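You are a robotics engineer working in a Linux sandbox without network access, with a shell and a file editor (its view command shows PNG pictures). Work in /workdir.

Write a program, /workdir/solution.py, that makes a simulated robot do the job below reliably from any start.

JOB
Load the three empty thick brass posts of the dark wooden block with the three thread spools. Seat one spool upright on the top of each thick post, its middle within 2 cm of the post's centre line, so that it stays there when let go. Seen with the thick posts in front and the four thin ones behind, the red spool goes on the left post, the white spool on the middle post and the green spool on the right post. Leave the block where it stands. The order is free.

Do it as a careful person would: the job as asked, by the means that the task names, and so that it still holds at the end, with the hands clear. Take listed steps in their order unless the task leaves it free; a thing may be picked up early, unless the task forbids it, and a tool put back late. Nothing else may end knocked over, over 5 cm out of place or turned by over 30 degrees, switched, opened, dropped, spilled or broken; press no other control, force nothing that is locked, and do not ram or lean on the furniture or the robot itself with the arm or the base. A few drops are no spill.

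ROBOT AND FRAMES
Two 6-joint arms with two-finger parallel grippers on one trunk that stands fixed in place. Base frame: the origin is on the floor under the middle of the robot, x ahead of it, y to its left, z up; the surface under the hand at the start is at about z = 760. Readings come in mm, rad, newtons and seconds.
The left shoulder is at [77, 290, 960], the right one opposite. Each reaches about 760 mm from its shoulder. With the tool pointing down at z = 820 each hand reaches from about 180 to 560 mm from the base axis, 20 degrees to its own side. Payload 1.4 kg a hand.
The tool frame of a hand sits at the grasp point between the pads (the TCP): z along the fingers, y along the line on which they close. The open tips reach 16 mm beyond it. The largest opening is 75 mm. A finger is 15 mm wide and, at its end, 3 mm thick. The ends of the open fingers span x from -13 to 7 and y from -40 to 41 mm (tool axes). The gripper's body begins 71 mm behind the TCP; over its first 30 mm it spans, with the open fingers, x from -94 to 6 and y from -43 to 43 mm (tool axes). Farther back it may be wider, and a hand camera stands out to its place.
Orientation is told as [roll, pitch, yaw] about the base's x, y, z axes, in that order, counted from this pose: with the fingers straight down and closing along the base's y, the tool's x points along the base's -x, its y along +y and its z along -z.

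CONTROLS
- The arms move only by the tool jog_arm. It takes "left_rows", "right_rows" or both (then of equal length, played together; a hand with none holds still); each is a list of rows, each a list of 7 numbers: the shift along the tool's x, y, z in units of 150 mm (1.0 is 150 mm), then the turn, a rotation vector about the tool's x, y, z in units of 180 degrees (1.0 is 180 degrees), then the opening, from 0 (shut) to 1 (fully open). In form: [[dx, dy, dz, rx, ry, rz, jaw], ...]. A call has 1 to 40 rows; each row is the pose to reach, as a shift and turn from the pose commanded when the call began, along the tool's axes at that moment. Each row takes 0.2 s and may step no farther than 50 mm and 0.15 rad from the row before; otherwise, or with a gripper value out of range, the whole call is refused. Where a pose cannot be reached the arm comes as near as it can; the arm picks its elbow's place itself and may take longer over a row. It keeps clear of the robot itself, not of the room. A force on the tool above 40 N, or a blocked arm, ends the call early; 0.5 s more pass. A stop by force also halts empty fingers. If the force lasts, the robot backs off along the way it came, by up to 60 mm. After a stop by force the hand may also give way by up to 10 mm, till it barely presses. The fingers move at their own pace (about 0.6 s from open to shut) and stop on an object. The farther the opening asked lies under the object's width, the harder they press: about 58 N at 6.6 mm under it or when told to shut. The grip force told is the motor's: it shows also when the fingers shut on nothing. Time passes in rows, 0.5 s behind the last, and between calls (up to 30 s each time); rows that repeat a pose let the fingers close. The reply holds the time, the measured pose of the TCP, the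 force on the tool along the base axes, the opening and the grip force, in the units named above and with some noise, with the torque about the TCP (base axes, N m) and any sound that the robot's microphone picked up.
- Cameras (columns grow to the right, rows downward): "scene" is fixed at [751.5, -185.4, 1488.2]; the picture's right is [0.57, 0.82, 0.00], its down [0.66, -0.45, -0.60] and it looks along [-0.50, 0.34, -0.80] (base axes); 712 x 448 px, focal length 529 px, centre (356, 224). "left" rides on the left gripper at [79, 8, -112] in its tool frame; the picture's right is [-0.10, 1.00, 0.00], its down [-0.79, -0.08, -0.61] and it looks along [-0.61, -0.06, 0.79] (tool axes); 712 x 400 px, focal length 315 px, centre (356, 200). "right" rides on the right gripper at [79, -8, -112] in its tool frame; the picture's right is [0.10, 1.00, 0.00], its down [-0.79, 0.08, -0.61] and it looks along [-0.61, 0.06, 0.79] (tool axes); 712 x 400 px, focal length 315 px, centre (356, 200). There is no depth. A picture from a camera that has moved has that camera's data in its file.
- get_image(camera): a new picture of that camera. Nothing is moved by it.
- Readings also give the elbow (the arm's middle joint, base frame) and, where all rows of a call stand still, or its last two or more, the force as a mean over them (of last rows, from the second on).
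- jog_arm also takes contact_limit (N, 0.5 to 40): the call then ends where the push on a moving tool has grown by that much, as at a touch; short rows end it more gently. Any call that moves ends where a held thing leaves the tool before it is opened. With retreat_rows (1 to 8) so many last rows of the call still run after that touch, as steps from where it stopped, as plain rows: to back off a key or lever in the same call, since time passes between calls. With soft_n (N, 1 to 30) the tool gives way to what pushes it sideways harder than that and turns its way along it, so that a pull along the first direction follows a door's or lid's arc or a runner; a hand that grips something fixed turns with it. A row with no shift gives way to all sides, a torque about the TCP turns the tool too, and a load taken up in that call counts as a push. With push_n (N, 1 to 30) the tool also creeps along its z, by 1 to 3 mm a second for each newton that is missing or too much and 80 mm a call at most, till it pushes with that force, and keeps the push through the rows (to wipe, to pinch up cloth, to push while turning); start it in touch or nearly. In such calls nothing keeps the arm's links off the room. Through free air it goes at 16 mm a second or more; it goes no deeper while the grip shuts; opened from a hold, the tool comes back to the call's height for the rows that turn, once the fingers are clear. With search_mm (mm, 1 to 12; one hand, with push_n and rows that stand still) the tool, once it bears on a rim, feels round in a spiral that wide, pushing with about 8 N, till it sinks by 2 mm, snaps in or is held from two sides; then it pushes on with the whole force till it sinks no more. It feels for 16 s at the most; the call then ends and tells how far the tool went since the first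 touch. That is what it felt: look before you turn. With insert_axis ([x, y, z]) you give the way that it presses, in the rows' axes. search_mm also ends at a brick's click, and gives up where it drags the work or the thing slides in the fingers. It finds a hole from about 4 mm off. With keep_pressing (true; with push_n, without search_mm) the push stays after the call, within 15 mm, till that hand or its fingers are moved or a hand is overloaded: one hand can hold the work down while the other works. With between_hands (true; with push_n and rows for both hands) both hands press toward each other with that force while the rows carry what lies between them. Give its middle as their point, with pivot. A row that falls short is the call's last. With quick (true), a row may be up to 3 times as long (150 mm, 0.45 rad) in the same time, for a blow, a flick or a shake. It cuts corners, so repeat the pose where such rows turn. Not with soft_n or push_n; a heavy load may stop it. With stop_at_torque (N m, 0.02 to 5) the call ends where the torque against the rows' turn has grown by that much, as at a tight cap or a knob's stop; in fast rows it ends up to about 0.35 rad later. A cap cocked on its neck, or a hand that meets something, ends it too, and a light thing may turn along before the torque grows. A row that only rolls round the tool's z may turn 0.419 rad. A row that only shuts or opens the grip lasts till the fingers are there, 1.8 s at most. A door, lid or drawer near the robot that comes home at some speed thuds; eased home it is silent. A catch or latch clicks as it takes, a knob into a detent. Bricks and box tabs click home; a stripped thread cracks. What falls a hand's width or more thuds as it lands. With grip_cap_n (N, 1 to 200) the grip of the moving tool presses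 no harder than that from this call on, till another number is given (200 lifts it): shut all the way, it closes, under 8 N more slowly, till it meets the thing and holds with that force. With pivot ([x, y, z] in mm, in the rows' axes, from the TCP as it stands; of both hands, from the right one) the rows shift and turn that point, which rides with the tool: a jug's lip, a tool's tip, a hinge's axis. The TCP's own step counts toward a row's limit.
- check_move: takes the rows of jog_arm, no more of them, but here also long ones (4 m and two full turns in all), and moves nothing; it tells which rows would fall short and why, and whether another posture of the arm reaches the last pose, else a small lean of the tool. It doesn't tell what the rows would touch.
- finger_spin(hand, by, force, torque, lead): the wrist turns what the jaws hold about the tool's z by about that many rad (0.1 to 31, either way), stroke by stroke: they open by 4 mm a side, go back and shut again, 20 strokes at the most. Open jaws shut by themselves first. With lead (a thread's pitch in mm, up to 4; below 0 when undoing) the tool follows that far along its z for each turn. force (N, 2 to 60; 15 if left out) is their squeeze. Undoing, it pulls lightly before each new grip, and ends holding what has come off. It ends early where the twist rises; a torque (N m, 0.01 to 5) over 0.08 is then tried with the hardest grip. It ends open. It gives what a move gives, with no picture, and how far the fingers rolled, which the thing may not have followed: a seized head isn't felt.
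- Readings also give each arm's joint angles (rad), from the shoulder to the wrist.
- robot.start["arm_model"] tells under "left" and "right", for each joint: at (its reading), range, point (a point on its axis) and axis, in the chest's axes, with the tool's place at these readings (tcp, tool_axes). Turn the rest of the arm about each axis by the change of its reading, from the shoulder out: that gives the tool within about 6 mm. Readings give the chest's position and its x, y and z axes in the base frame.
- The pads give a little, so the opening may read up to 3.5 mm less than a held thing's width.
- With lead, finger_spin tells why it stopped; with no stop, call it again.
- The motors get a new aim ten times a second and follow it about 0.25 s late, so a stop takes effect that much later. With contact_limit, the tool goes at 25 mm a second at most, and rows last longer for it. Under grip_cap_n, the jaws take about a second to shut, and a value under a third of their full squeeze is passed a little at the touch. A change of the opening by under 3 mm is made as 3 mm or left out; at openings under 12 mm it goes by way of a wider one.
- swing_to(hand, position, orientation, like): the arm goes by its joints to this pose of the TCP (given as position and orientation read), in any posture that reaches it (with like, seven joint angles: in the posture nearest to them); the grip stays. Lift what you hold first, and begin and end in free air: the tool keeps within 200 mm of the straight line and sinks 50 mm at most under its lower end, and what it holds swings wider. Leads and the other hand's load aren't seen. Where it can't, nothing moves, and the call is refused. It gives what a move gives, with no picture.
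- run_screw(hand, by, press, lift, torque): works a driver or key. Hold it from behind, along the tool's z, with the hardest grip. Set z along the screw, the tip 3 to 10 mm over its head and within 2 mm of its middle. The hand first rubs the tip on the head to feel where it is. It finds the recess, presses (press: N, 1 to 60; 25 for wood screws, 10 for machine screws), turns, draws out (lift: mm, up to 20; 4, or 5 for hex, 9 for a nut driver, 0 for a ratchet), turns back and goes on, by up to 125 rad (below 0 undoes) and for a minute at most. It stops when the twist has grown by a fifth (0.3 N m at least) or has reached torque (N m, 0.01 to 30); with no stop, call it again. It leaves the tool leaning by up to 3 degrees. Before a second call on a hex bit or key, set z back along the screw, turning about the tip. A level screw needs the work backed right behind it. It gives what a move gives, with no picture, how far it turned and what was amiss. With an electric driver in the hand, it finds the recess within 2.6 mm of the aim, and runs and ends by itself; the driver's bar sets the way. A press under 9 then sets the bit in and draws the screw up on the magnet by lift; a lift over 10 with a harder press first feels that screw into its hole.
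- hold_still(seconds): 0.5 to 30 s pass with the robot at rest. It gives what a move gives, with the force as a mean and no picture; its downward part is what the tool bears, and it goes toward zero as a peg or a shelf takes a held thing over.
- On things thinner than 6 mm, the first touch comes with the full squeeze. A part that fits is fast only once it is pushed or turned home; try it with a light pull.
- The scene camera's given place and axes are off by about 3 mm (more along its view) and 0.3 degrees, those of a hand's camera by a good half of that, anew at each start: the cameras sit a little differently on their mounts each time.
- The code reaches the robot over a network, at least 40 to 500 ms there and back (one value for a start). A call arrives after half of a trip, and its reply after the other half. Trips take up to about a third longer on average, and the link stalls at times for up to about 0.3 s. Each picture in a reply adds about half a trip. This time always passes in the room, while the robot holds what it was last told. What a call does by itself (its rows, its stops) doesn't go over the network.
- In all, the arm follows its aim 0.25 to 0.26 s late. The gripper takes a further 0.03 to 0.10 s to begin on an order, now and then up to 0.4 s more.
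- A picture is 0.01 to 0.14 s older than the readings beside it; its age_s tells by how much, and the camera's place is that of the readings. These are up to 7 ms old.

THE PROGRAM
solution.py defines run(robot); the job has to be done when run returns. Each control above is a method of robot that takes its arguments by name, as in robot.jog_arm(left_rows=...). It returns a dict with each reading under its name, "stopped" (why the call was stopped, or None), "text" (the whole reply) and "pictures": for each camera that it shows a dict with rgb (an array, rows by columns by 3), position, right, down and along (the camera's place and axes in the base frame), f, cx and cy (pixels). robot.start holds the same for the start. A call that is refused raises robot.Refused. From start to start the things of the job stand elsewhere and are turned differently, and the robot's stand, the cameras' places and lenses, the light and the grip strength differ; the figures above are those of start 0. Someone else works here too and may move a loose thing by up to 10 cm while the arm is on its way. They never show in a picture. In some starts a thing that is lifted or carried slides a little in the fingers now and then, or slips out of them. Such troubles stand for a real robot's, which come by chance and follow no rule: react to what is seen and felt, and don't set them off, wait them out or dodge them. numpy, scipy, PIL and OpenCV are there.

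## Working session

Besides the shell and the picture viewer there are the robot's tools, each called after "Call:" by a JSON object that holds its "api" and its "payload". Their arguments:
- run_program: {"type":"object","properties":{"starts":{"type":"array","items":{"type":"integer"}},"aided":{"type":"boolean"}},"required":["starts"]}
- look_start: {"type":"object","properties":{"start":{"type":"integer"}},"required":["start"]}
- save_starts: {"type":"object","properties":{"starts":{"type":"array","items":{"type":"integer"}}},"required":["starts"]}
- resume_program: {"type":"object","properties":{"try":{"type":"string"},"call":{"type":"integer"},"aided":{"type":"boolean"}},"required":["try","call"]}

Start 0 reads:
time: 0.0
left_position: [305.8, 130.7, 1011.3]
left_orientation: [-0.009, 0.0, -0.006]
left_ft_force: [-1.4, -0.1, -0.6]
left_moment: [-0.02, -0.02, -0.02]
left_grip_width: 75.1
left_grasp_force: 0.1
left_joint angles: [0.525, 0.25, 0.0, 1.419, 1.468, 1.562, 0.52]
left_elbow: [133.9, 257.0, 1216.0]
right_position: [259.2, -88.3, 1001.0]
right_orientation: [0.0, -0.007, 0.002]
right_ft_force: [-0.9, -0.4, -0.3]
right_moment: [-0.02, 0.01, 0.01]
right_grip_width: 75.1
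right_grasp_force: 0.0
right_joint angles: [0.719, 0.19, 0.0, 1.532, 1.414, 1.576, 0.716]
right_elbow: [111.9, -254.1, 1219.0]
chest position: [0.1, 0.0, 960.1]
chest axes: [[1.0, -0.0002, 0.0], [0.0002, 1.0, 0.0], [0.0, 0.0, 1.0]]
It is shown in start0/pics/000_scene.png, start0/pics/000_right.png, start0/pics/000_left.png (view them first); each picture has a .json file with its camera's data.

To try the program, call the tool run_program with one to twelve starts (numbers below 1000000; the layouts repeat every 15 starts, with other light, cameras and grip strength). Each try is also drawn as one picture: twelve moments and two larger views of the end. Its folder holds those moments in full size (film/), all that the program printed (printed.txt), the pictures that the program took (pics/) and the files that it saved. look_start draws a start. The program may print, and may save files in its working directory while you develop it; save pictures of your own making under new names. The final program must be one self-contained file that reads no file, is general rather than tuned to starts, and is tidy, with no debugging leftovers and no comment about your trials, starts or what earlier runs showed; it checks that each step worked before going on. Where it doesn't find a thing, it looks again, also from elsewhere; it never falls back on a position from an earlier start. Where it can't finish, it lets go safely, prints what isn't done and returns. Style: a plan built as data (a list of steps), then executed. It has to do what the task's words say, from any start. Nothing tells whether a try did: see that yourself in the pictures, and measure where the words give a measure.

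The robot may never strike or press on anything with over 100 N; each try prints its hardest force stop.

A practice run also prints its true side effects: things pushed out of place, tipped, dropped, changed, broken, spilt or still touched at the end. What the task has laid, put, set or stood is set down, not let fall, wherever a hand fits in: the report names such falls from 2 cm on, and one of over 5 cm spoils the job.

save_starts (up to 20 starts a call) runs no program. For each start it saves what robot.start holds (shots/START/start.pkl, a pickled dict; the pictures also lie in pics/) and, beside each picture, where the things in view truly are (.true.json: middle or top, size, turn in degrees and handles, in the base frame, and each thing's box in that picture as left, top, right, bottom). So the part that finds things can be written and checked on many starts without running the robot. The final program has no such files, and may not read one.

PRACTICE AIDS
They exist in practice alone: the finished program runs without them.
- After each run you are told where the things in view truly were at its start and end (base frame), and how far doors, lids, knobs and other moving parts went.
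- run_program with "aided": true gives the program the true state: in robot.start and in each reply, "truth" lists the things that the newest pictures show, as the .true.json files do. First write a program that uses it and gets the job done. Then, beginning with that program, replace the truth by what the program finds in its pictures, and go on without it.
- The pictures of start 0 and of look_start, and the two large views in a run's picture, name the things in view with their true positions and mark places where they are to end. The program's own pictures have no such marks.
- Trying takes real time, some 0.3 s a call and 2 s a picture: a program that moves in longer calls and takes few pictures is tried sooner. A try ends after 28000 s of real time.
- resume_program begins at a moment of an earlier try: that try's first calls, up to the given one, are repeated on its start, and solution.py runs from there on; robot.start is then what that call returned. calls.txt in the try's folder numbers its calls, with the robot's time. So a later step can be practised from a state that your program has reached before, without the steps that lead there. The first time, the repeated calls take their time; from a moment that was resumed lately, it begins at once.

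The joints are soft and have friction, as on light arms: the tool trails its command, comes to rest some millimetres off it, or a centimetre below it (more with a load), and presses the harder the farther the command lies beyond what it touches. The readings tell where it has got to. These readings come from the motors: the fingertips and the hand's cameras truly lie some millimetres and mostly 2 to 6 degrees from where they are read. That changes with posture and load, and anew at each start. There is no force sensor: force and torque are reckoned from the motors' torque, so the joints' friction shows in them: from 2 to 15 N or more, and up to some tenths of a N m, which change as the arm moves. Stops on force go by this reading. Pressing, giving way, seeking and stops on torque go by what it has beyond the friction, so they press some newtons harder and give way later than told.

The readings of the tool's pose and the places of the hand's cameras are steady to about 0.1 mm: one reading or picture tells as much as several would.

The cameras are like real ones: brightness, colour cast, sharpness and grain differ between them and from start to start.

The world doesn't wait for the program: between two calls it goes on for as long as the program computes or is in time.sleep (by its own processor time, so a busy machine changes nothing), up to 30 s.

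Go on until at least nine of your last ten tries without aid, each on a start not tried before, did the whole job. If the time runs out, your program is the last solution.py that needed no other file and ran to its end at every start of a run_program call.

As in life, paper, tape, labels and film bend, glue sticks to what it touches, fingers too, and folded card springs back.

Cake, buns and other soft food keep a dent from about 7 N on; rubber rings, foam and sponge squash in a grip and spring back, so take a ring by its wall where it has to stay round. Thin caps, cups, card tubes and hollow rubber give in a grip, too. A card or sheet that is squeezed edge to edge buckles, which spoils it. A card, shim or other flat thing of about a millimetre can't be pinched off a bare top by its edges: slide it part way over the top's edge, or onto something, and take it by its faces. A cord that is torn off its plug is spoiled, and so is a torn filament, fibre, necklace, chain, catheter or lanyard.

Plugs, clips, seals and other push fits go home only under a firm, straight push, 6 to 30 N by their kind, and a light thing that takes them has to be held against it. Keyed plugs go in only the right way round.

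```bash
cd /workdir; ls -laR . | head -60; cat start0/pics/*.json; nproc; free -g; python3 -V
```

```text
.:
total 16
drwxr-xr-x  4 agent agent 4096 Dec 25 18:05 .
drwxr-xr-x 22 root  root  4096 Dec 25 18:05 ..
drwxr-xr-x  2 agent agent 4096 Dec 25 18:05 pics
drwxr-xr-x  3 agent agent 4096 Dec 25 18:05 start0

./pics:
total 8
drwxr-xr-x 2 agent agent 4096 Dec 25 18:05 .
drwxr-xr-x 4 agent agent 4096 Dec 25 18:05 ..

./start0:
total 12
drwxr-xr-x 3 agent agent 4096 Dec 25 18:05 .
drwxr-xr-x 4 agent agent 4096 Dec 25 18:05 ..
drwxr-xr-x 2 agent agent 4096 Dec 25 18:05 pics

./start0/pics:
total 1512
drwxr-xr-x 2 agent agent   4096 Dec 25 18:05 .
drwxr-xr-x 3 agent agent   4096 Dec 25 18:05 ..
-rw-r--r-- 1 agent agent    198 Jan  1  1970 000_left.json
-rw-r--r-- 1 agent agent 489093 Jan  1  1970 000_left.png
-rw-r--r-- 1 agent agent    195 Jan  1  1970 000_right.json
-rw-r--r-- 1 agent agent 436537 Jan  1  1970 000_right.png
-rw-r--r-- 1 agent agent    195 Jan  1  1970 000_scene.json
-rw-r--r-- 1 agent agent 596035 Jan  1  1970 000_scene.png
{"position": [226.4, 140.9, 1124.0], "right": [0.1045, 0.9945, -0.0096], "down": [0.7866, -0.0767, 0.6127], "along": [0.6086, -0.0716, -0.7902], "f": 315.4, "cx": 356.0, "cy": 200.0, "age_s": 0.081}{"position": [180.0, -96.0, 1112.7], "right": [-0.098, 0.9952, -0.0004], "down": [0.782, 0.0773, 0.6185], "along": [0.6156, 0.0603, -0.7857], "f": 315.4, "cx": 356.0, "cy": 200.0, "age_s": 0.102}{"position": [751.5, -185.4, 1488.2], "right": [0.5671, 0.8237, 0.0], "down": [0.656, -0.4516, -0.6048], "along": [-0.4981, 0.3429, -0.7964], "f": 528.7, "cx": 356.0, "cy": 224.0, "age_s": 0.102}2
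               total        used        free      shared  buff/cache   available
Mem:               3           0           3           0           0           3
Swap:              0           0           0
Python 3.13.15
```

View /workdir/start0/pics/000_scene.png

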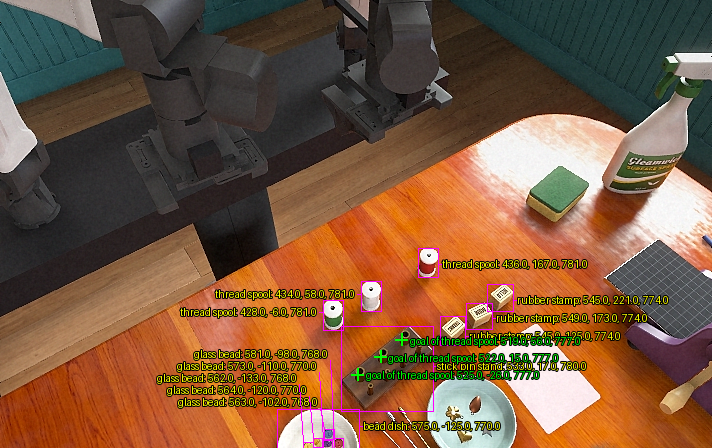

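View /workdir/start0/pics/000_right.png

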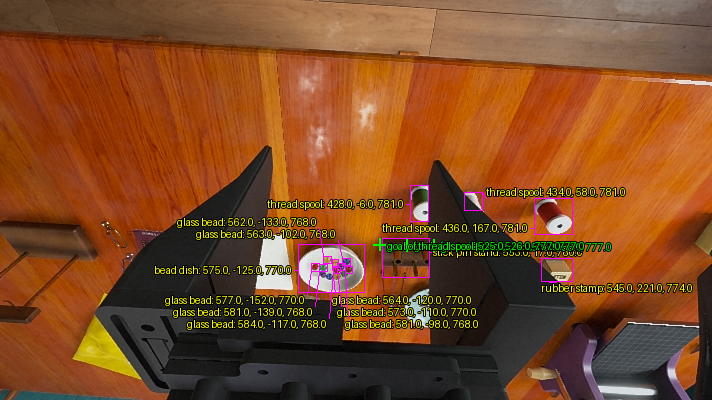

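View /workdir/start0/pics/000_left.png

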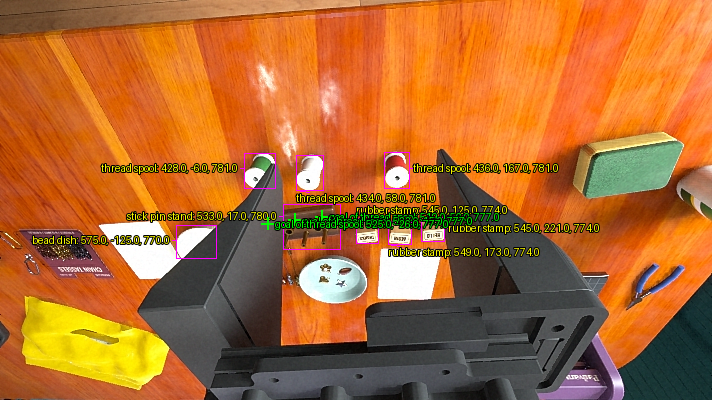

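Call:
{"api": "save_starts", "payload": {"starts": [0,1,2,3,4,5,6,7,8,9,10,11,12,13,14]}}

```text
shots/0: start.pkl, pics/000_scene.true.json, pics/000_right.true.json, pics/000_left.true.json
shots/1: start.pkl, pics/000_scene.true.json, pics/000_right.true.json, pics/000_left.true.json
shots/2: start.pkl, pics/000_scene.true.json, pics/000_right.true.json, pics/000_left.true.json
shots/3: start.pkl, pics/000_scene.true.json, pics/000_right.true.json, pics/000_left.true.json
shots/4: start.pkl, pics/000_scene.true.json, pics/000_right.true.json, pics/000_left.true.json
shots/5: start.pkl, pics/000_scene.true.json, pics/000_right.true.json, pics/000_left.true.json
shots/6: start.pkl, pics/000_scene.true.json, pics/000_right.true.json, pics/000_left.true.json
shots/7: start.pkl, pics/000_scene.true.json, pics/000_right.true.json, pics/000_left.true.json
shots/8: start.pkl, pics/000_scene.true.json, pics/000_right.true.json, pics/000_left.true.json
shots/9: start.pkl, pics/000_scene.true.json, pics/000_right.true.json, pics/000_left.true.json
shots/10: start.pkl, pics/000_scene.true.json, pics/000_right.true.json, pics/000_left.true.json
shots/11: start.pkl, pics/000_scene.true.json, pics/000_right.true.json, pics/000_left.true.json
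shots/12: start.pkl, pics/000_scene.true.json, pics/000_right.true.json, pics/000_left.true.json
shots/13: start.pkl, pics/000_scene.true.json, pics/000_right.true.json, pics/000_left.true.json
shots/14: start.pkl, pics/000_scene.true.json, pics/000_right.true.json, pics/000_left.true.json
```

```bash
cd /workdir; ls -R shots/0; cat shots/0/pics/000_scene.true.json; echo; python3 -c "
import pickle
s=pickle.load(open('shots/0/start.pkl','rb'))
for k,v in s.items():
    if k=='pictures':
        for c,p in v.items(): print(c,{a:(b if a!='rgb' else b.shape) for a,b in p.items()})
    else: print(k,repr(v))
"
```

```text
shots/0:
pics
start.pkl

shots/0/pics:
000_left.json
000_left.png
000_left.true.json
000_right.json
000_right.png
000_right.true.json
000_scene.json
000_scene.png
000_scene.true.json
{"time_s": 0.0, "things": [{"name": "thread spool", "centre": [436.0, 167.0, 781.0], "size": [28.0, 28.0, 43.0], "yaw": 50.0, "tilt": 0, "foot_top_z": [760.0, 803.0], "box": [418, 248, 438, 277]}, {"name": "stick pin stand", "centre": [533.0, 17.0, 780.0], "size": [130.0, 52.0, 40.0], "yaw": -85.0, "tilt": 0, "foot_top_z": [760.0, 800.0], "box": [341, 326, 433, 411]}, {"name": "thread spool", "centre": [434.0, 58.0, 781.0], "size": [28.0, 28.0, 43.0], "yaw": 52.0, "tilt": 0, "foot_top_z": [760.0, 803.0], "box": [361, 281, 381, 311]}, {"name": "thread spool", "centre": [428.0, -6.0, 781.0], "size": [28.0, 28.0, 43.0], "yaw": -31.0, "tilt": 0, "foot_top_z": [760.0, 803.0], "box": [323, 300, 343, 330]}, {"name": "rubber stamp", "centre": [545.0, 125.0, 774.0], "size": [30.0, 20.0, 29.0], "yaw": -84.0, "tilt": 0, "foot_top_z": [760.0, 789.0], "box": [440, 316, 465, 345]}, {"name": "rubber stamp", "centre": [549.0, 173.0, 774.0], "size": [30.0, 20.0, 29.0], "yaw": -98.0, "tilt": 0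, "foot_top_z": [760.0, 789.0], "box": [466, 303, 492, 329]}, {"name": "rubber stamp", "centre": [545.0, 221.0, 774.0], "size": [30.0, 20.0, 29.0], "yaw": -87.0, "tilt": 0, "foot_top_z": [760.0, 789.0], "box": [487, 284, 513, 311]}, {"name": "glass bead", "centre": [563.0, -102.0, 768.0], "size": [12.0, 12.0, 8.0], "yaw": -90.0, "tilt": 0, "foot_top_z": [764.0, 772.0], "box": [324, 429, 333, 439]}, {"name": "glass bead", "centre": [564.0, -120.0, 770.0], "size": [12.0, 12.0, 8.0], "yaw": 11.0, "tilt": 90, "foot_top_z": [764.0, 776.0], "box": [313, 438, 322, 447]}, {"name": "glass bead", "centre": [562.0, -133.0, 768.0], "size": [12.0, 12.0, 8.0], "yaw": -90.0, "tilt": 0, "foot_top_z": [764.0, 772.0], "box": [303, 442, 313, 448]}, {"name": "glass bead", "centre": [573.0, -110.0, 770.0], "size": [12.0, 12.0, 8.0], "yaw": 69.0, "tilt": 90, "foot_top_z": [764.0, 776.0], "box": [323, 440, 332, 448]}, {"name": "bead dish", "centre": [575.0, -125.0, 770.0], "size": [104.0, 101.0, 20.0], "yaw": -90.0, "tilt": 0, "foot_top_z": [760.0, 780.0], "box": [277, 409, 359, 448]}, {"name": "glass bead", "centre": [581.0, -98.0, 768.0], "size": [12.0, 12.0, 8.0], "yaw": -90.0, "tilt": 0, "foot_top_z": [764.0, 772.0], "box": [334, 438, 343, 448]}, {"name": "glass bead", "centre": [577.0, -152.0, 770.0], "size": [12.0, 12.0, 8.0], "yaw": -55.0, "tilt": 90, "foot_top_z": [764.0, 776.0]}, {"name": "glass bead", "centre": [581.0, -139.0, 768.0], "size": [12.0, 12.0, 8.0], "yaw": -90.0, "tilt": 0, "foot_top_z": [764.0, 772.0]}, {"name": "glass bead", "centre": [584.0, -117.0, 768.0], "size": [12.0, 12.0, 8.0], "yaw": -90.0, "tilt": 0, "foot_top_z": [764.0, 772.0]}]}
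stopped None
text 'time: 0.0\nleft_position: [305.8, 130.7, 1011.3]\nleft_orientation: [-0.009, 0.0, -0.006]\nleft_ft_force: [-1.4, -0.1, -0.6]\nleft_moment: [-0.02, -0.02, -0.02]\nleft_grip_width: 75.1\nleft_grasp_force: 0.1\nleft_joint angles: [0.525, 0.25, 0.0, 1.419, 1.468, 1.562, 0.52]\nleft_elbow: [133.9, 257.0, 1216.0]\nright_position: [259.2, -88.3, 1001.0]\nright_orientation: [0.0, -0.007, 0.002]\nright_ft_force: [-0.9, -0.4, -0.3]\nright_moment: [-0.02, 0.01, 0.01]\nright_grip_width: 75.1\nright_grasp_force: 0.0\nright_joint angles: [0.719, 0.19, 0.0, 1.532, 1.414, 1.576, 0.716]\nright_elbow: [111.9, -254.1, 1219.0]\nchest position: [0.1, 0.0, 960.1]\nchest axes: [[1.0, -0.0002, 0.0], [0.0002, 1.0, 0.0], [0.0, 0.0, 1.0]]'
time 0.0
left_position [305.8, 130.7, 1011.3]
left_orientation [-0.009, 0.0, -0.006]
left_ft_force [-1.4, -0.1, -0.6]
left_moment [-0.02, -0.02, -0.02]
left_grip_width 75.1
left_grasp_force 0.1
left_joint angles [0.525, 0.25, 0.0, 1.419, 1.468, 1.562, 0.52]
left_elbow [133.9, 257.0, 1216.0]
right_position [259.2, -88.3, 1001.0]
right_orientation [0.0, -0.007, 0.002]
right_ft_force [-0.9, -0.4, -0.3]
right_moment [-0.02, 0.01, 0.01]
right_grip_width 75.1
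right_grasp_force 0.0
right_joint angles [0.719, 0.19, 0.0, 1.532, 1.414, 1.576, 0.716]
right_elbow [111.9, -254.1, 1219.0]
chest position [0.1, 0.0, 960.1]
chest axes [[1.0, -0.0002, 0.0], [0.0002, 1.0, 0.0], [0.0, 0.0, 1.0]]
scene {'position': array([ 751.5, -185.4, 1488.2]), 'right': array([0.5671, 0.8237, 0.    ]), 'down': array([ 0.656 , -0.4516, -0.6048]), 'along': array([-0.4981,  0.3429, -0.7964]), 'f': 528.7, 'cx': 356.0, 'cy': 224.0, 'age_s': 0.102, 'rgb': (448, 712, 3)}
right {'position': array([ 180. ,  -96. , 1112.7]), 'right': array([-9.800e-02,  9.952e-01, -4.000e-04]), 'down': array([0.782 , 0.0773, 0.6185]), 'along': array([ 0.6156,  0.0603, -0.7857]), 'f': 315.4, 'cx': 356.0, 'cy': 200.0, 'age_s': 0.102, 'rgb': (400, 712, 3)}
left {'position': array([ 226.4,  140.9, 1124. ]), 'right': array([ 0.1045,  0.9945, -0.0096]), 'down': array([ 0.7866, -0.0767,  0.6127]), 'along': array([ 0.6086, -0.0716, -0.7902]), 'f': 315.4, 'cx': 356.0, 'cy': 200.0, 'age_s': 0.081, 'rgb': (400, 712, 3)}
arm_model {'left': {'at': [0.52482, 0.24923, 0.0, 1.41965, 1.46852, 1.56277, 0.51993], 'range': [[-2.58309, 3.01942], [-1.53589, 2.05949], [0.0, 0.0], [0.03491, 3.05433], [-1.53589, 1.53589], [0.03491, 3.10669], [-2.05949, 2.05949]], 'point': [[60.0, 300.0, -40.9], [77.3, 290.0, 0.0], [77.3, 290.0, 0.0], [133.6, 257.3, 255.8], [349.7, 132.2, 291.6], [384.2, 112.3, 217.8], [350.0, 131.8, 182.3]], 'axis': [[0.0, 0.0, -1.0], [0.5011, 0.8654, 0.0], [0.0, 0.0, 0.0], [0.5011, 0.8654, 0.0], [0.5011, 0.8654, 0.0], [0.8654, -0.5011, 0.0043], [0.0004, 0.0091, 1.0]], 'slides': [False, False, False, False, False, False, False], 'tcp': [305.9, 130.8, 51.3], 'tool_axes': [[-1.0, 0.005, 0.0003], [0.005, 0.9999, -0.0091], [-0.0004, -0.0091, -1.0]]}, 'right': {'at': [0.71873, 0.18972, 0.0, 1.5324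, 1.41337, 1.57533, 0.71611], 'range': [[-2.58309, 3.01942], [-1.53589, 2.05949], [0.0, 0.0], [0.03491, 3.05433], [-1.53589, 1.53589], [0.03491, 3.10669], [-2.05949, 2.05949]], 'point': [[60.0, -300.0, -40.9], [75.0, -286.8, 0.0], [75.0, -286.8, 0.0], [112.5, -254.0, 259.3], [301.6, -88.6, 281.6], [331.7, -62.3, 207.9], [302.2, -88.3, 172.3]], 'axis': [[0.0, 0.0, 1.0], [-0.6585, 0.7526, 0.0], [0.0, 0.0, 0.0], [-0.6585, 0.7526, 0.0], [-0.6585, 0.7526, 0.0], [-0.7526, -0.6585, -0.006], [0.0076, 0.0005, -1.0]], 'slides': [False, False, False, False, False, False, False], 'tcp': [259.2, -88.3, 41.0], 'tool_axes': [[-1.0, -0.0026, -0.0076], [-0.0026, 1.0, 0.0005], [0.0076, 0.0005, -1.0]]}}
```

```bash
cd /workdir; cat > ov.py <<'E'
import json,pickle,numpy as np
from PIL import Image
for s in range(15):
    t=json.load(open(f'shots/{s}/pics/000_scene.true.json'))
    st=pickle.load(open(f'shots/{s}/start.pkl','rb'))
    print('---',s,st['left_position'],st['right_position'],st['chest position'],st['pictures']['scene']['position'],st['pictures']['scene']['along'],st['pictures']['scene']['f'],st['pictures']['left']['f'],st['pictures']['right']['f'])
    for x in t['things']:
        if 'bead' in x['name'] and 'dish' not in x['name']: continue
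        print('   ',x['name'],x['centre'],x['size'],x['yaw'],x['foot_top_z'],x.get('box'))
for k in range(3):
    im=Image.new('RGB',(712*2,448*3))
    for i in range(6):
        s=k*6+i
        if s<15: im.paste(Image.open(f'shots/{s}/pics/000_scene.png'),(712*(i%2),448*(i//2)))
    im.save(f'/tmp/m{k}.png')
E
python3 ov.py
```

```text
--- 0 [305.8, 130.7, 1011.3] [259.2, -88.3, 1001.0] [0.1, 0.0, 960.1] [ 751.5 -185.4 1488.2] [-0.4981  0.3429 -0.7964] 528.7 315.4 315.4
    thread spool [436.0, 167.0, 781.0] [28.0, 28.0, 43.0] 50.0 [760.0, 803.0] [418, 248, 438, 277]
    stick pin stand [533.0, 17.0, 780.0] [130.0, 52.0, 40.0] -85.0 [760.0, 800.0] [341, 326, 433, 411]
    thread spool [434.0, 58.0, 781.0] [28.0, 28.0, 43.0] 52.0 [760.0, 803.0] [361, 281, 381, 311]
    thread spool [428.0, -6.0, 781.0] [28.0, 28.0, 43.0] -31.0 [760.0, 803.0] [323, 300, 343, 330]
    rubber stamp [545.0, 125.0, 774.0] [30.0, 20.0, 29.0] -84.0 [760.0, 789.0] [440, 316, 465, 345]
    rubber stamp [549.0, 173.0, 774.0] [30.0, 20.0, 29.0] -98.0 [760.0, 789.0] [466, 303, 492, 329]
    rubber stamp [545.0, 221.0, 774.0] [30.0, 20.0, 29.0] -87.0 [760.0, 789.0] [487, 284, 513, 311]
    bead dish [575.0, -125.0, 770.0] [104.0, 101.0, 20.0] -90.0 [760.0, 780.0] [277, 409, 359, 448]
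--- 1 [318.4, 104.7, 959.4] [352.3, -173.0, 959.6] [-0.1, -0.1, 959.9] [ 876.9 -119.3 1379.8] [-0.7331  0.163  -0.6603] 551.8 315.4 315.4
    thread spool [387.0, 78.0, 781.0] [28.0, 28.0, 43.0] -28.0 [760.0, 803.0] [408, 279, 430, 313]
    stick pin stand [502.0, -38.0, 780.0] [130.0, 52.0, 40.0] -90.0 [760.0, 800.0] [304, 356, 413, 418]
    thread spool [402.0, 6.0, 781.0] [28.0, 28.0, 43.0] -118.0 [760.0, 803.0] [363, 296, 383, 331]
    thread spool [400.0, -89.0, 781.0] [28.0, 28.0, 43.0] 180.0 [760.0, 803.0] [294, 307, 316, 342]
    rubber stamp [495.0, 75.0, 774.0] [30.0, 20.0, 29.0] -84.0 [760.0, 789.0] [428, 347, 456, 376]
    rubber stamp [499.0, 123.0, 774.0] [30.0, 20.0, 29.0] -98.0 [760.0, 789.0] [464, 344, 492, 370]
    bead dish [525.0, -175.0, 770.0] [104.0, 101.0, 20.0] -90.0 [760.0, 780.0] [205, 383, 294, 448]
    rubber stamp [495.0, 171.0, 774.0] [30.0, 20.0, 29.0] -87.0 [760.0, 789.0] [496, 333, 526, 362]
--- 2 [259.0, 462.4, 997.6] [308.1, -128.7, 1008.7] [-0.0, -0.1, 960.0] [ 716.9 -167.9 1535.3] [-0.4947  0.2694 -0.8262] 565.4 315.4 315.4
    thread spool [400.0, 90.0, 781.0] [28.0, 28.0, 43.0] 110.0 [760.0, 803.0] [395, 274, 416, 303]
    stick pin stand [502.0, 12.0, 780.0] [130.0, 52.0, 40.0] -90.0 [760.0, 800.0] [346, 337, 443, 413]
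    thread spool [404.0, 28.0, 781.0] [28.0, 28.0, 43.0] 46.0 [760.0, 803.0] [361, 293, 381, 323]
    thread spool [381.0, -113.0, 781.0] [28.0, 28.0, 43.0] -79.0 [760.0, 803.0] [265, 323, 288, 353]Traceback (most recent call last):
  File "/workdir/ov.py", line 9, in <module>
    print('   ',x['name'],x['centre'],x['size'],x['yaw'],x['foot_top_z'],x.get('box'))
                                      ~^^^^^^^^
KeyError: 'size'
```

View /tmp/m0.png

```text
The path /tmp/m0.png does not exist. Please provide a valid path.
```

```bash
cd /workdir; sed -i "s/print('   ',x\['name'\].*/print('   ',x['name'],x.get('centre'),x.get('size'),x.get('yaw'),x.get('box')) if 'size' in x else print('   ',x)/" ov.py; python3 ov.py | grep -v 'rubber stamp'
```

```text
--- 0 [305.8, 130.7, 1011.3] [259.2, -88.3, 1001.0] [0.1, 0.0, 960.1] [ 751.5 -185.4 1488.2] [-0.4981  0.3429 -0.7964] 528.7 315.4 315.4
    thread spool [436.0, 167.0, 781.0] [28.0, 28.0, 43.0] 50.0 [418, 248, 438, 277]
    stick pin stand [533.0, 17.0, 780.0] [130.0, 52.0, 40.0] -85.0 [341, 326, 433, 411]
    thread spool [434.0, 58.0, 781.0] [28.0, 28.0, 43.0] 52.0 [361, 281, 381, 311]
    thread spool [428.0, -6.0, 781.0] [28.0, 28.0, 43.0] -31.0 [323, 300, 343, 330]
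    bead dish [575.0, -125.0, 770.0] [104.0, 101.0, 20.0] -90.0 [277, 409, 359, 448]
--- 1 [318.4, 104.7, 959.4] [352.3, -173.0, 959.6] [-0.1, -0.1, 959.9] [ 876.9 -119.3 1379.8] [-0.7331  0.163  -0.6603] 551.8 315.4 315.4
    thread spool [387.0, 78.0, 781.0] [28.0, 28.0, 43.0] -28.0 [408, 279, 430, 313]
    stick pin stand [502.0, -38.0, 780.0] [130.0, 52.0, 40.0] -90.0 [304, 356, 413, 418]
    thread spool [402.0, 6.0, 781.0] [28.0, 28.0, 43.0] -118.0 [363, 296, 383, 331]
    thread spool [400.0, -89.0, 781.0] [28.0, 28.0, 43.0] 180.0 [294, 307, 316, 342]
    bead dish [525.0, -175.0, 770.0] [104.0, 101.0, 20.0] -90.0 [205, 383, 294, 448]
--- 2 [259.0, 462.4, 997.6] [308.1, -128.7, 1008.7] [-0.0, -0.1, 960.0] [ 716.9 -167.9 1535.3] [-0.4947  0.2694 -0.8262] 565.4 315.4 315.4
    thread spool [400.0, 90.0, 781.0] [28.0, 28.0, 43.0] 110.0 [395, 274, 416, 303]
    stick pin stand [502.0, 12.0, 780.0] [130.0, 52.0, 40.0] -90.0 [346, 337, 443, 413]
    thread spool [404.0, 28.0, 781.0] [28.0, 28.0, 43.0] 46.0 [361, 293, 381, 323]
    thread spool [381.0, -113.0, 781.0] [28.0, 28.0, 43.0] -79.0 [265, 323, 288, 353]
    {'name': 'spray bottle trigger', 'centre': [432.0, 558.0, 985.0], 'handles': [[428.0, 552.0, 980.0]], 'moves': 'turns', 'axis': [0.87, -0.5, 0.0], 'pivot': [434.0, 562.0, 1008.0], 'now': -0.0, 'shut_open': [0.0, 20.0], 'box': [699, 88, 712, 112]}
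    {'name': 'sponge', 'centre': [400.0, 450.0, 776.0], 'corners': [[436.0, 410.0, 763.0], [424.0, 498.0, 763.0], [364.0, 490.0, 777.0], [377.0, 401.0, 789.0]], 'top_z': 792.0, 'box': [554, 170, 623, 229]}
    spray bottle [450.0, 590.0, 895.0] [111.0, 58.0, 270.0] 60.0 [638, 71, 712, 207]
    bead dish [525.0, -125.0, 770.0] [104.0, 101.0, 20.0] -90.0 [273, 395, 353, 448]
--- 3 [302.9, 143.2, 999.5] [347.0, -186.7, 959.4] [-0.2, -0.0, 960.1] [ 725.1  -64.3 1496.4] [-0.5903  0.1063 -0.8002] 547.8 315.4 315.4
    thread spool [359.0, 121.0, 781.0] [28.0, 28.0, 43.0] -54.0 [423, 287, 445, 318]
    stick pin stand [452.0, -38.0, 780.0] [130.0, 52.0, 40.0] -90.0 [287, 359, 387, 414]
    thread spool [363.0, 63.0, 781.0] [28.0, 28.0, 43.0] 35.0 [386, 296, 407, 326]
    thread spool [358.0, -69.0, 781.0] [28.0, 28.0, 43.0] -37.0 [294, 307, 316, 338]
    bead dish [475.0, -175.0, 770.0] [104.0, 101.0, 20.0] -90.0 [194, 379, 275, 448]
--- 4 [312.5, 109.1, 959.8] [304.9, -133.5, 984.2] [0.1, 0.1, 960.0] [ 864.7 -205.9 1288.9] [-0.7922  0.2562 -0.5539] 582.2 315.4 315.4
    thread spool [363.0, 82.0, 781.0] [28.0, 28.0, 43.0] -103.0 [439, 289, 463, 327]
    stick pin stand [452.0, -38.0, 780.0] [130.0, 52.0, 40.0] -90.0 [326, 353, 449, 425]
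    thread spool [350.0, 8.0, 781.0] [28.0, 28.0, 43.0] 105.0 [382, 294, 405, 333]
    thread spool [353.0, -142.0, 781.0] [28.0, 28.0, 43.0] -96.0 [265, 320, 291, 362]
    bead dish [475.0, -175.0, 770.0] [104.0, 101.0, 20.0] -90.0 [219, 391, 321, 448]
--- 5 [286.4, 427.2, 956.7] [291.8, -160.2, 989.9] [0.0, 0.1, 960.0] [ 867.9 -235.9 1436.6] [-0.6742  0.2541 -0.6935] 568.4 315.4 315.4
    thread spool [408.0, 62.0, 781.0] [28.0, 28.0, 43.0] -145.0 [426, 273, 447, 305]
    stick pin stand [502.0, -88.0, 780.0] [130.0, 52.0, 40.0] -90.0 [313, 347, 418, 414]
    thread spool [386.0, -68.0, 781.0] [28.0, 28.0, 43.0] 134.0 [339, 286, 359, 319]
    thread spool [392.0, -175.0, 781.0] [28.0, 28.0, 43.0] -71.0 [267, 311, 290, 344]
    {'name': 'spray bottle trigger', 'centre': [432.0, 458.0, 985.0], 'handles': [[428.0, 452.0, 980.0]], 'moves': 'turns', 'axis': [0.87, -0.5, 0.0], 'pivot': [434.0, 462.0, 1008.0], 'now': -0.0, 'shut_open': [0.0, 20.0], 'box': [704, 125, 712, 146]}
    spray bottle [450.0, 490.0, 895.0] [111.0, 58.0, 270.0] 60.0 [649, 103, 712, 257]
    {'name': 'sponge', 'centre': [400.0, 350.0, 776.0], 'corners': [[436.0, 310.0, 763.0], [423.0, 398.0, 763.0], [364.0, 390.0, 777.0], [377.0, 301.0, 789.0]], 'top_z': 792.0, 'box': [557, 212, 630, 267]}
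    bead dish [525.0, -225.0, 770.0] [104.0, 101.0, 20.0] -90.0 [224, 387, 310, 448]
--- 6 [265.3, 58.0, 959.9] [321.0, -230.1, 1016.0] [0.2, -0.0, 960.1] [ 861.3 -327.1 1292.3] [-0.7848  0.3138 -0.5345] 579.2 315.4 315.4
    thread spool [299.0, 36.0, 781.0] [28.0, 28.0, 43.0] 31.0 [436, 264, 458, 299]
    stick pin stand [452.0, -88.0, 780.0] [130.0, 52.0, 40.0] -90.0 [358, 353, 476, 427]
    thread spool [328.0, -51.0, 781.0] [28.0, 28.0, 43.0] 149.0 [389, 290, 412, 327]
    thread spool [328.0, -97.0, 781.0] [28.0, 28.0, 43.0] 175.0 [358, 298, 380, 336]
    bead dish [475.0, -225.0, 770.0] [104.0, 101.0, 20.0] -90.0 [260, 397, 360, 448]
--- 7 [310.2, 120.6, 1001.4] [304.3, -135.1, 959.6] [0.2, 0.1, 959.8] [ 680.7   10.2 1509.3] [-0.562   0.0094 -0.8271] 540.8 315.4 315.4
    thread spool [331.0, 91.0, 781.0] [28.0, 28.0, 43.0] -115.0 [396, 288, 418, 318]
    stick pin stand [452.0, 12.0, 780.0] [130.0, 52.0, 40.0] -90.0 [306, 368, 403, 409]
    thread spool [346.0, 23.0, 781.0] [28.0, 28.0, 43.0] -78.0 [351, 298, 371, 327]
    thread spool [355.0, -54.0, 781.0] [28.0, 28.0, 43.0] -150.0 [297, 304, 318, 334]
    bead dish [475.0, -125.0, 770.0] [104.0, 101.0, 20.0] -90.0 [212, 366, 291, 445]
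--- 8 [277.4, 437.0, 956.4] [294.8, -156.6, 987.9] [0.0, 0.0, 960.0] [ 872.  -150.4 1438.7] [-0.7022  0.1411 -0.6979] 577.0 315.4 315.4
    thread spool [387.0, 52.0, 781.0] [28.0, 28.0, 43.0] 111.0 [418, 284, 440, 318]
    stick pin stand [502.0, -38.0, 780.0] [130.0, 52.0, 40.0] -90.0 [332, 359, 440, 418]
    thread spool [387.0, -68.0, 781.0] [28.0, 28.0, 43.0] 10.0 [336, 297, 356, 331]
    thread spool [362.0, -161.0, 781.0] [28.0, 28.0, 43.0] 179.0 [267, 293, 289, 327]
    {'name': 'sponge', 'centre': [400.0, 400.0, 776.0], 'corners': [[436.0, 360.0, 763.0], [423.0, 448.0, 763.0], [364.0, 440.0, 777.0], [377.0, 351.0, 789.0]], 'top_z': 792.0, 'box': [614, 247, 698, 304]}
    spray bottle [450.0, 540.0, 895.0] [111.0, 58.0, 270.0] 60.0 None
    bead dish [525.0, -175.0, 770.0] [104.0, 101.0, 20.0] -90.0 [236, 381, 322, 448]
--- 9 [291.3, 413.7, 957.3] [287.4, -169.0, 1025.9] [0.1, 0.0, 959.9] [ 487.7  609.3 1539.8] [-0.1933 -0.7332 -0.6519] 615.4 315.4 315.4
    thread spool [397.0, -10.0, 781.0] [28.0, 28.0, 43.0] 146.0 [304, 315, 323, 346]
    stick pin stand [502.0, -88.0, 780.0] [130.0, 52.0, 40.0] -90.0 [222, 279, 263, 349]
    thread spool [380.0, -128.0, 781.0] [28.0, 28.0, 43.0] -74.0 [300, 262, 318, 291]
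    thread spool [369.0, -188.0, 781.0] [28.0, 28.0, 43.0] -154.0 [300, 238, 317, 264]
    spray bottle [450.0, 490.0, 895.0] [111.0, 58.0, 270.0] 60.0 None
    {'name': 'sponge', 'centre': [400.0, 350.0, 776.0], 'corners': [[436.0, 310.0, 763.0], [423.0, 398.0, 763.0], [364.0, 390.0, 777.0], [377.0, 301.0, 789.0]], 'top_z': 792.0}
    bead dish [525.0, -225.0, 770.0] [104.0, 101.0, 20.0] -90.0 [189, 235, 248, 279]
--- 10 [263.2, 78.6, 987.2] [285.1, -171.5, 1014.4] [0.1, 0.1, 959.8] [ 850.9  268.1 1286.1] [-0.7107 -0.4668 -0.5263] 615.4 315.4 315.4
    thread spool [377.0, -13.0, 781.0] [28.0, 28.0, 43.0] 57.0 [363, 323, 387, 365]
    stick pin stand [502.0, -88.0, 780.0] [130.0, 52.0, 40.0] -90.0 [201, 349, 319, 437]
    thread spool [406.0, -85.0, 781.0] [28.0, 28.0, 43.0] 66.0 [300, 315, 324, 356]
    thread spool [415.0, -195.0, 781.0] [28.0, 28.0, 43.0] -164.0 [227, 288, 252, 327]
    bead dish [525.0, -225.0, 770.0] [104.0, 101.0, 20.0] -90.0 [111, 321, 202, 388]
--- 11 [320.0, 93.0, 960.4] [340.8, -196.9, 959.1] [0.1, -0.1, 960.0] [ 950.7  -20.7 1330.8] [-0.7891 -0.0337 -0.6133] 585.4 315.4 315.4
    thread spool [480.0, 26.0, 781.0] [28.0, 28.0, 43.0] -89.0 [397, 324, 422, 365]
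    stick pin stand [552.0, 12.0, 780.0] [130.0, 52.0, 40.0] -90.0 [339, 372, 457, 427]
    thread spool [459.0, -50.0, 781.0] [28.0, 28.0, 43.0] -147.0 [336, 309, 359, 349]
    thread spool [467.0, -122.0, 781.0] [28.0, 28.0, 43.0] -108.0 [277, 312, 301, 352]
    bead dish [575.0, -125.0, 770.0] [104.0, 101.0, 20.0] -90.0 [225, 370, 321, 448]
--- 12 [323.2, 84.5, 961.2] [289.2, -165.8, 992.2] [0.1, -0.0, 960.1] [ 862.7 -245.5 1374.2] [-0.72    0.2342 -0.6533] 549.1 315.4 315.4
    thread spool [386.0, -2.0, 781.0] [28.0, 28.0, 43.0] 176.0 [404, 276, 426, 310]
    stick pin stand [502.0, -88.0, 780.0] [130.0, 52.0, 40.0] -90.0 [331, 350, 441, 417]
    thread spool [407.0, -83.0, 781.0] [28.0, 28.0, 43.0] 23.0 [355, 300, 376, 336]
    thread spool [393.0, -152.0, 781.0] [28.0, 28.0, 43.0] -118.0 [303, 305, 325, 340]
    {'name': 'sponge', 'centre': [400.0, 350.0, 776.0], 'corners': [[436.0, 310.0, 763.0], [423.0, 398.0, 763.0], [364.0, 390.0, 777.0], [377.0, 301.0, 789.0]], 'top_z': 792.0, 'box': [588, 224, 666, 279]}
    bead dish [525.0, -225.0, 770.0] [104.0, 101.0, 20.0] -90.0 [236, 386, 327, 448]
--- 13 [299.2, 148.3, 994.1] [317.0, -103.1, 959.6] [-0.0, -0.0, 960.1] [ 935.5 -148.3 1339.5] [-0.7495  0.2586 -0.6094] 548.8 315.4 315.4
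    thread spool [422.0, 173.0, 781.0] [28.0, 28.0, 43.0] 125.0 [437, 263, 459, 297]
    stick pin stand [552.0, 12.0, 780.0] [130.0, 52.0, 40.0] -90.0 [321, 352, 433, 421]
    thread spool [448.0, 21.0, 781.0] [28.0, 28.0, 43.0] -74.0 [346, 300, 367, 335]
    thread spool [425.0, -85.0, 781.0] [28.0, 28.0, 43.0] -175.0 [265, 307, 288, 343]
    bead dish [575.0, -125.0, 770.0] [104.0, 101.0, 20.0] -90.0 [225, 390, 317, 448]
--- 14 [309.7, 121.6, 960.1] [294.3, -156.9, 1019.1] [-0.1, 0.1, 960.0] [ 933.7   -3.2 1378.6] [-0.7569 -0.0198 -0.6532] 569.7 315.4 315.4
    thread spool [417.0, 48.0, 781.0] [28.0, 28.0, 43.0] -154.0 [391, 290, 413, 326]
    stick pin stand [552.0, -38.0, 780.0] [130.0, 52.0, 40.0] -90.0 [278, 373, 388, 423]
    thread spool [433.0, -3.0, 781.0] [28.0, 28.0, 43.0] 20.0 [354, 298, 376, 334]
    thread spool [443.0, -85.0, 781.0] [28.0, 28.0, 43.0] 122.0 [292, 303, 315, 339]
    {'name': 'sponge', 'centre': [450.0, 400.0, 776.0], 'corners': [[486.0, 360.0, 763.0], [473.0, 448.0, 763.0], [414.0, 440.0, 777.0], [427.0, 351.0, 789.0]], 'top_z': 792.0, 'box': [624, 307, 712, 365]}
    bead dish [575.0, -175.0, 770.0] [104.0, 101.0, 20.0] -90.0 [170, 371, 261, 448]
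```

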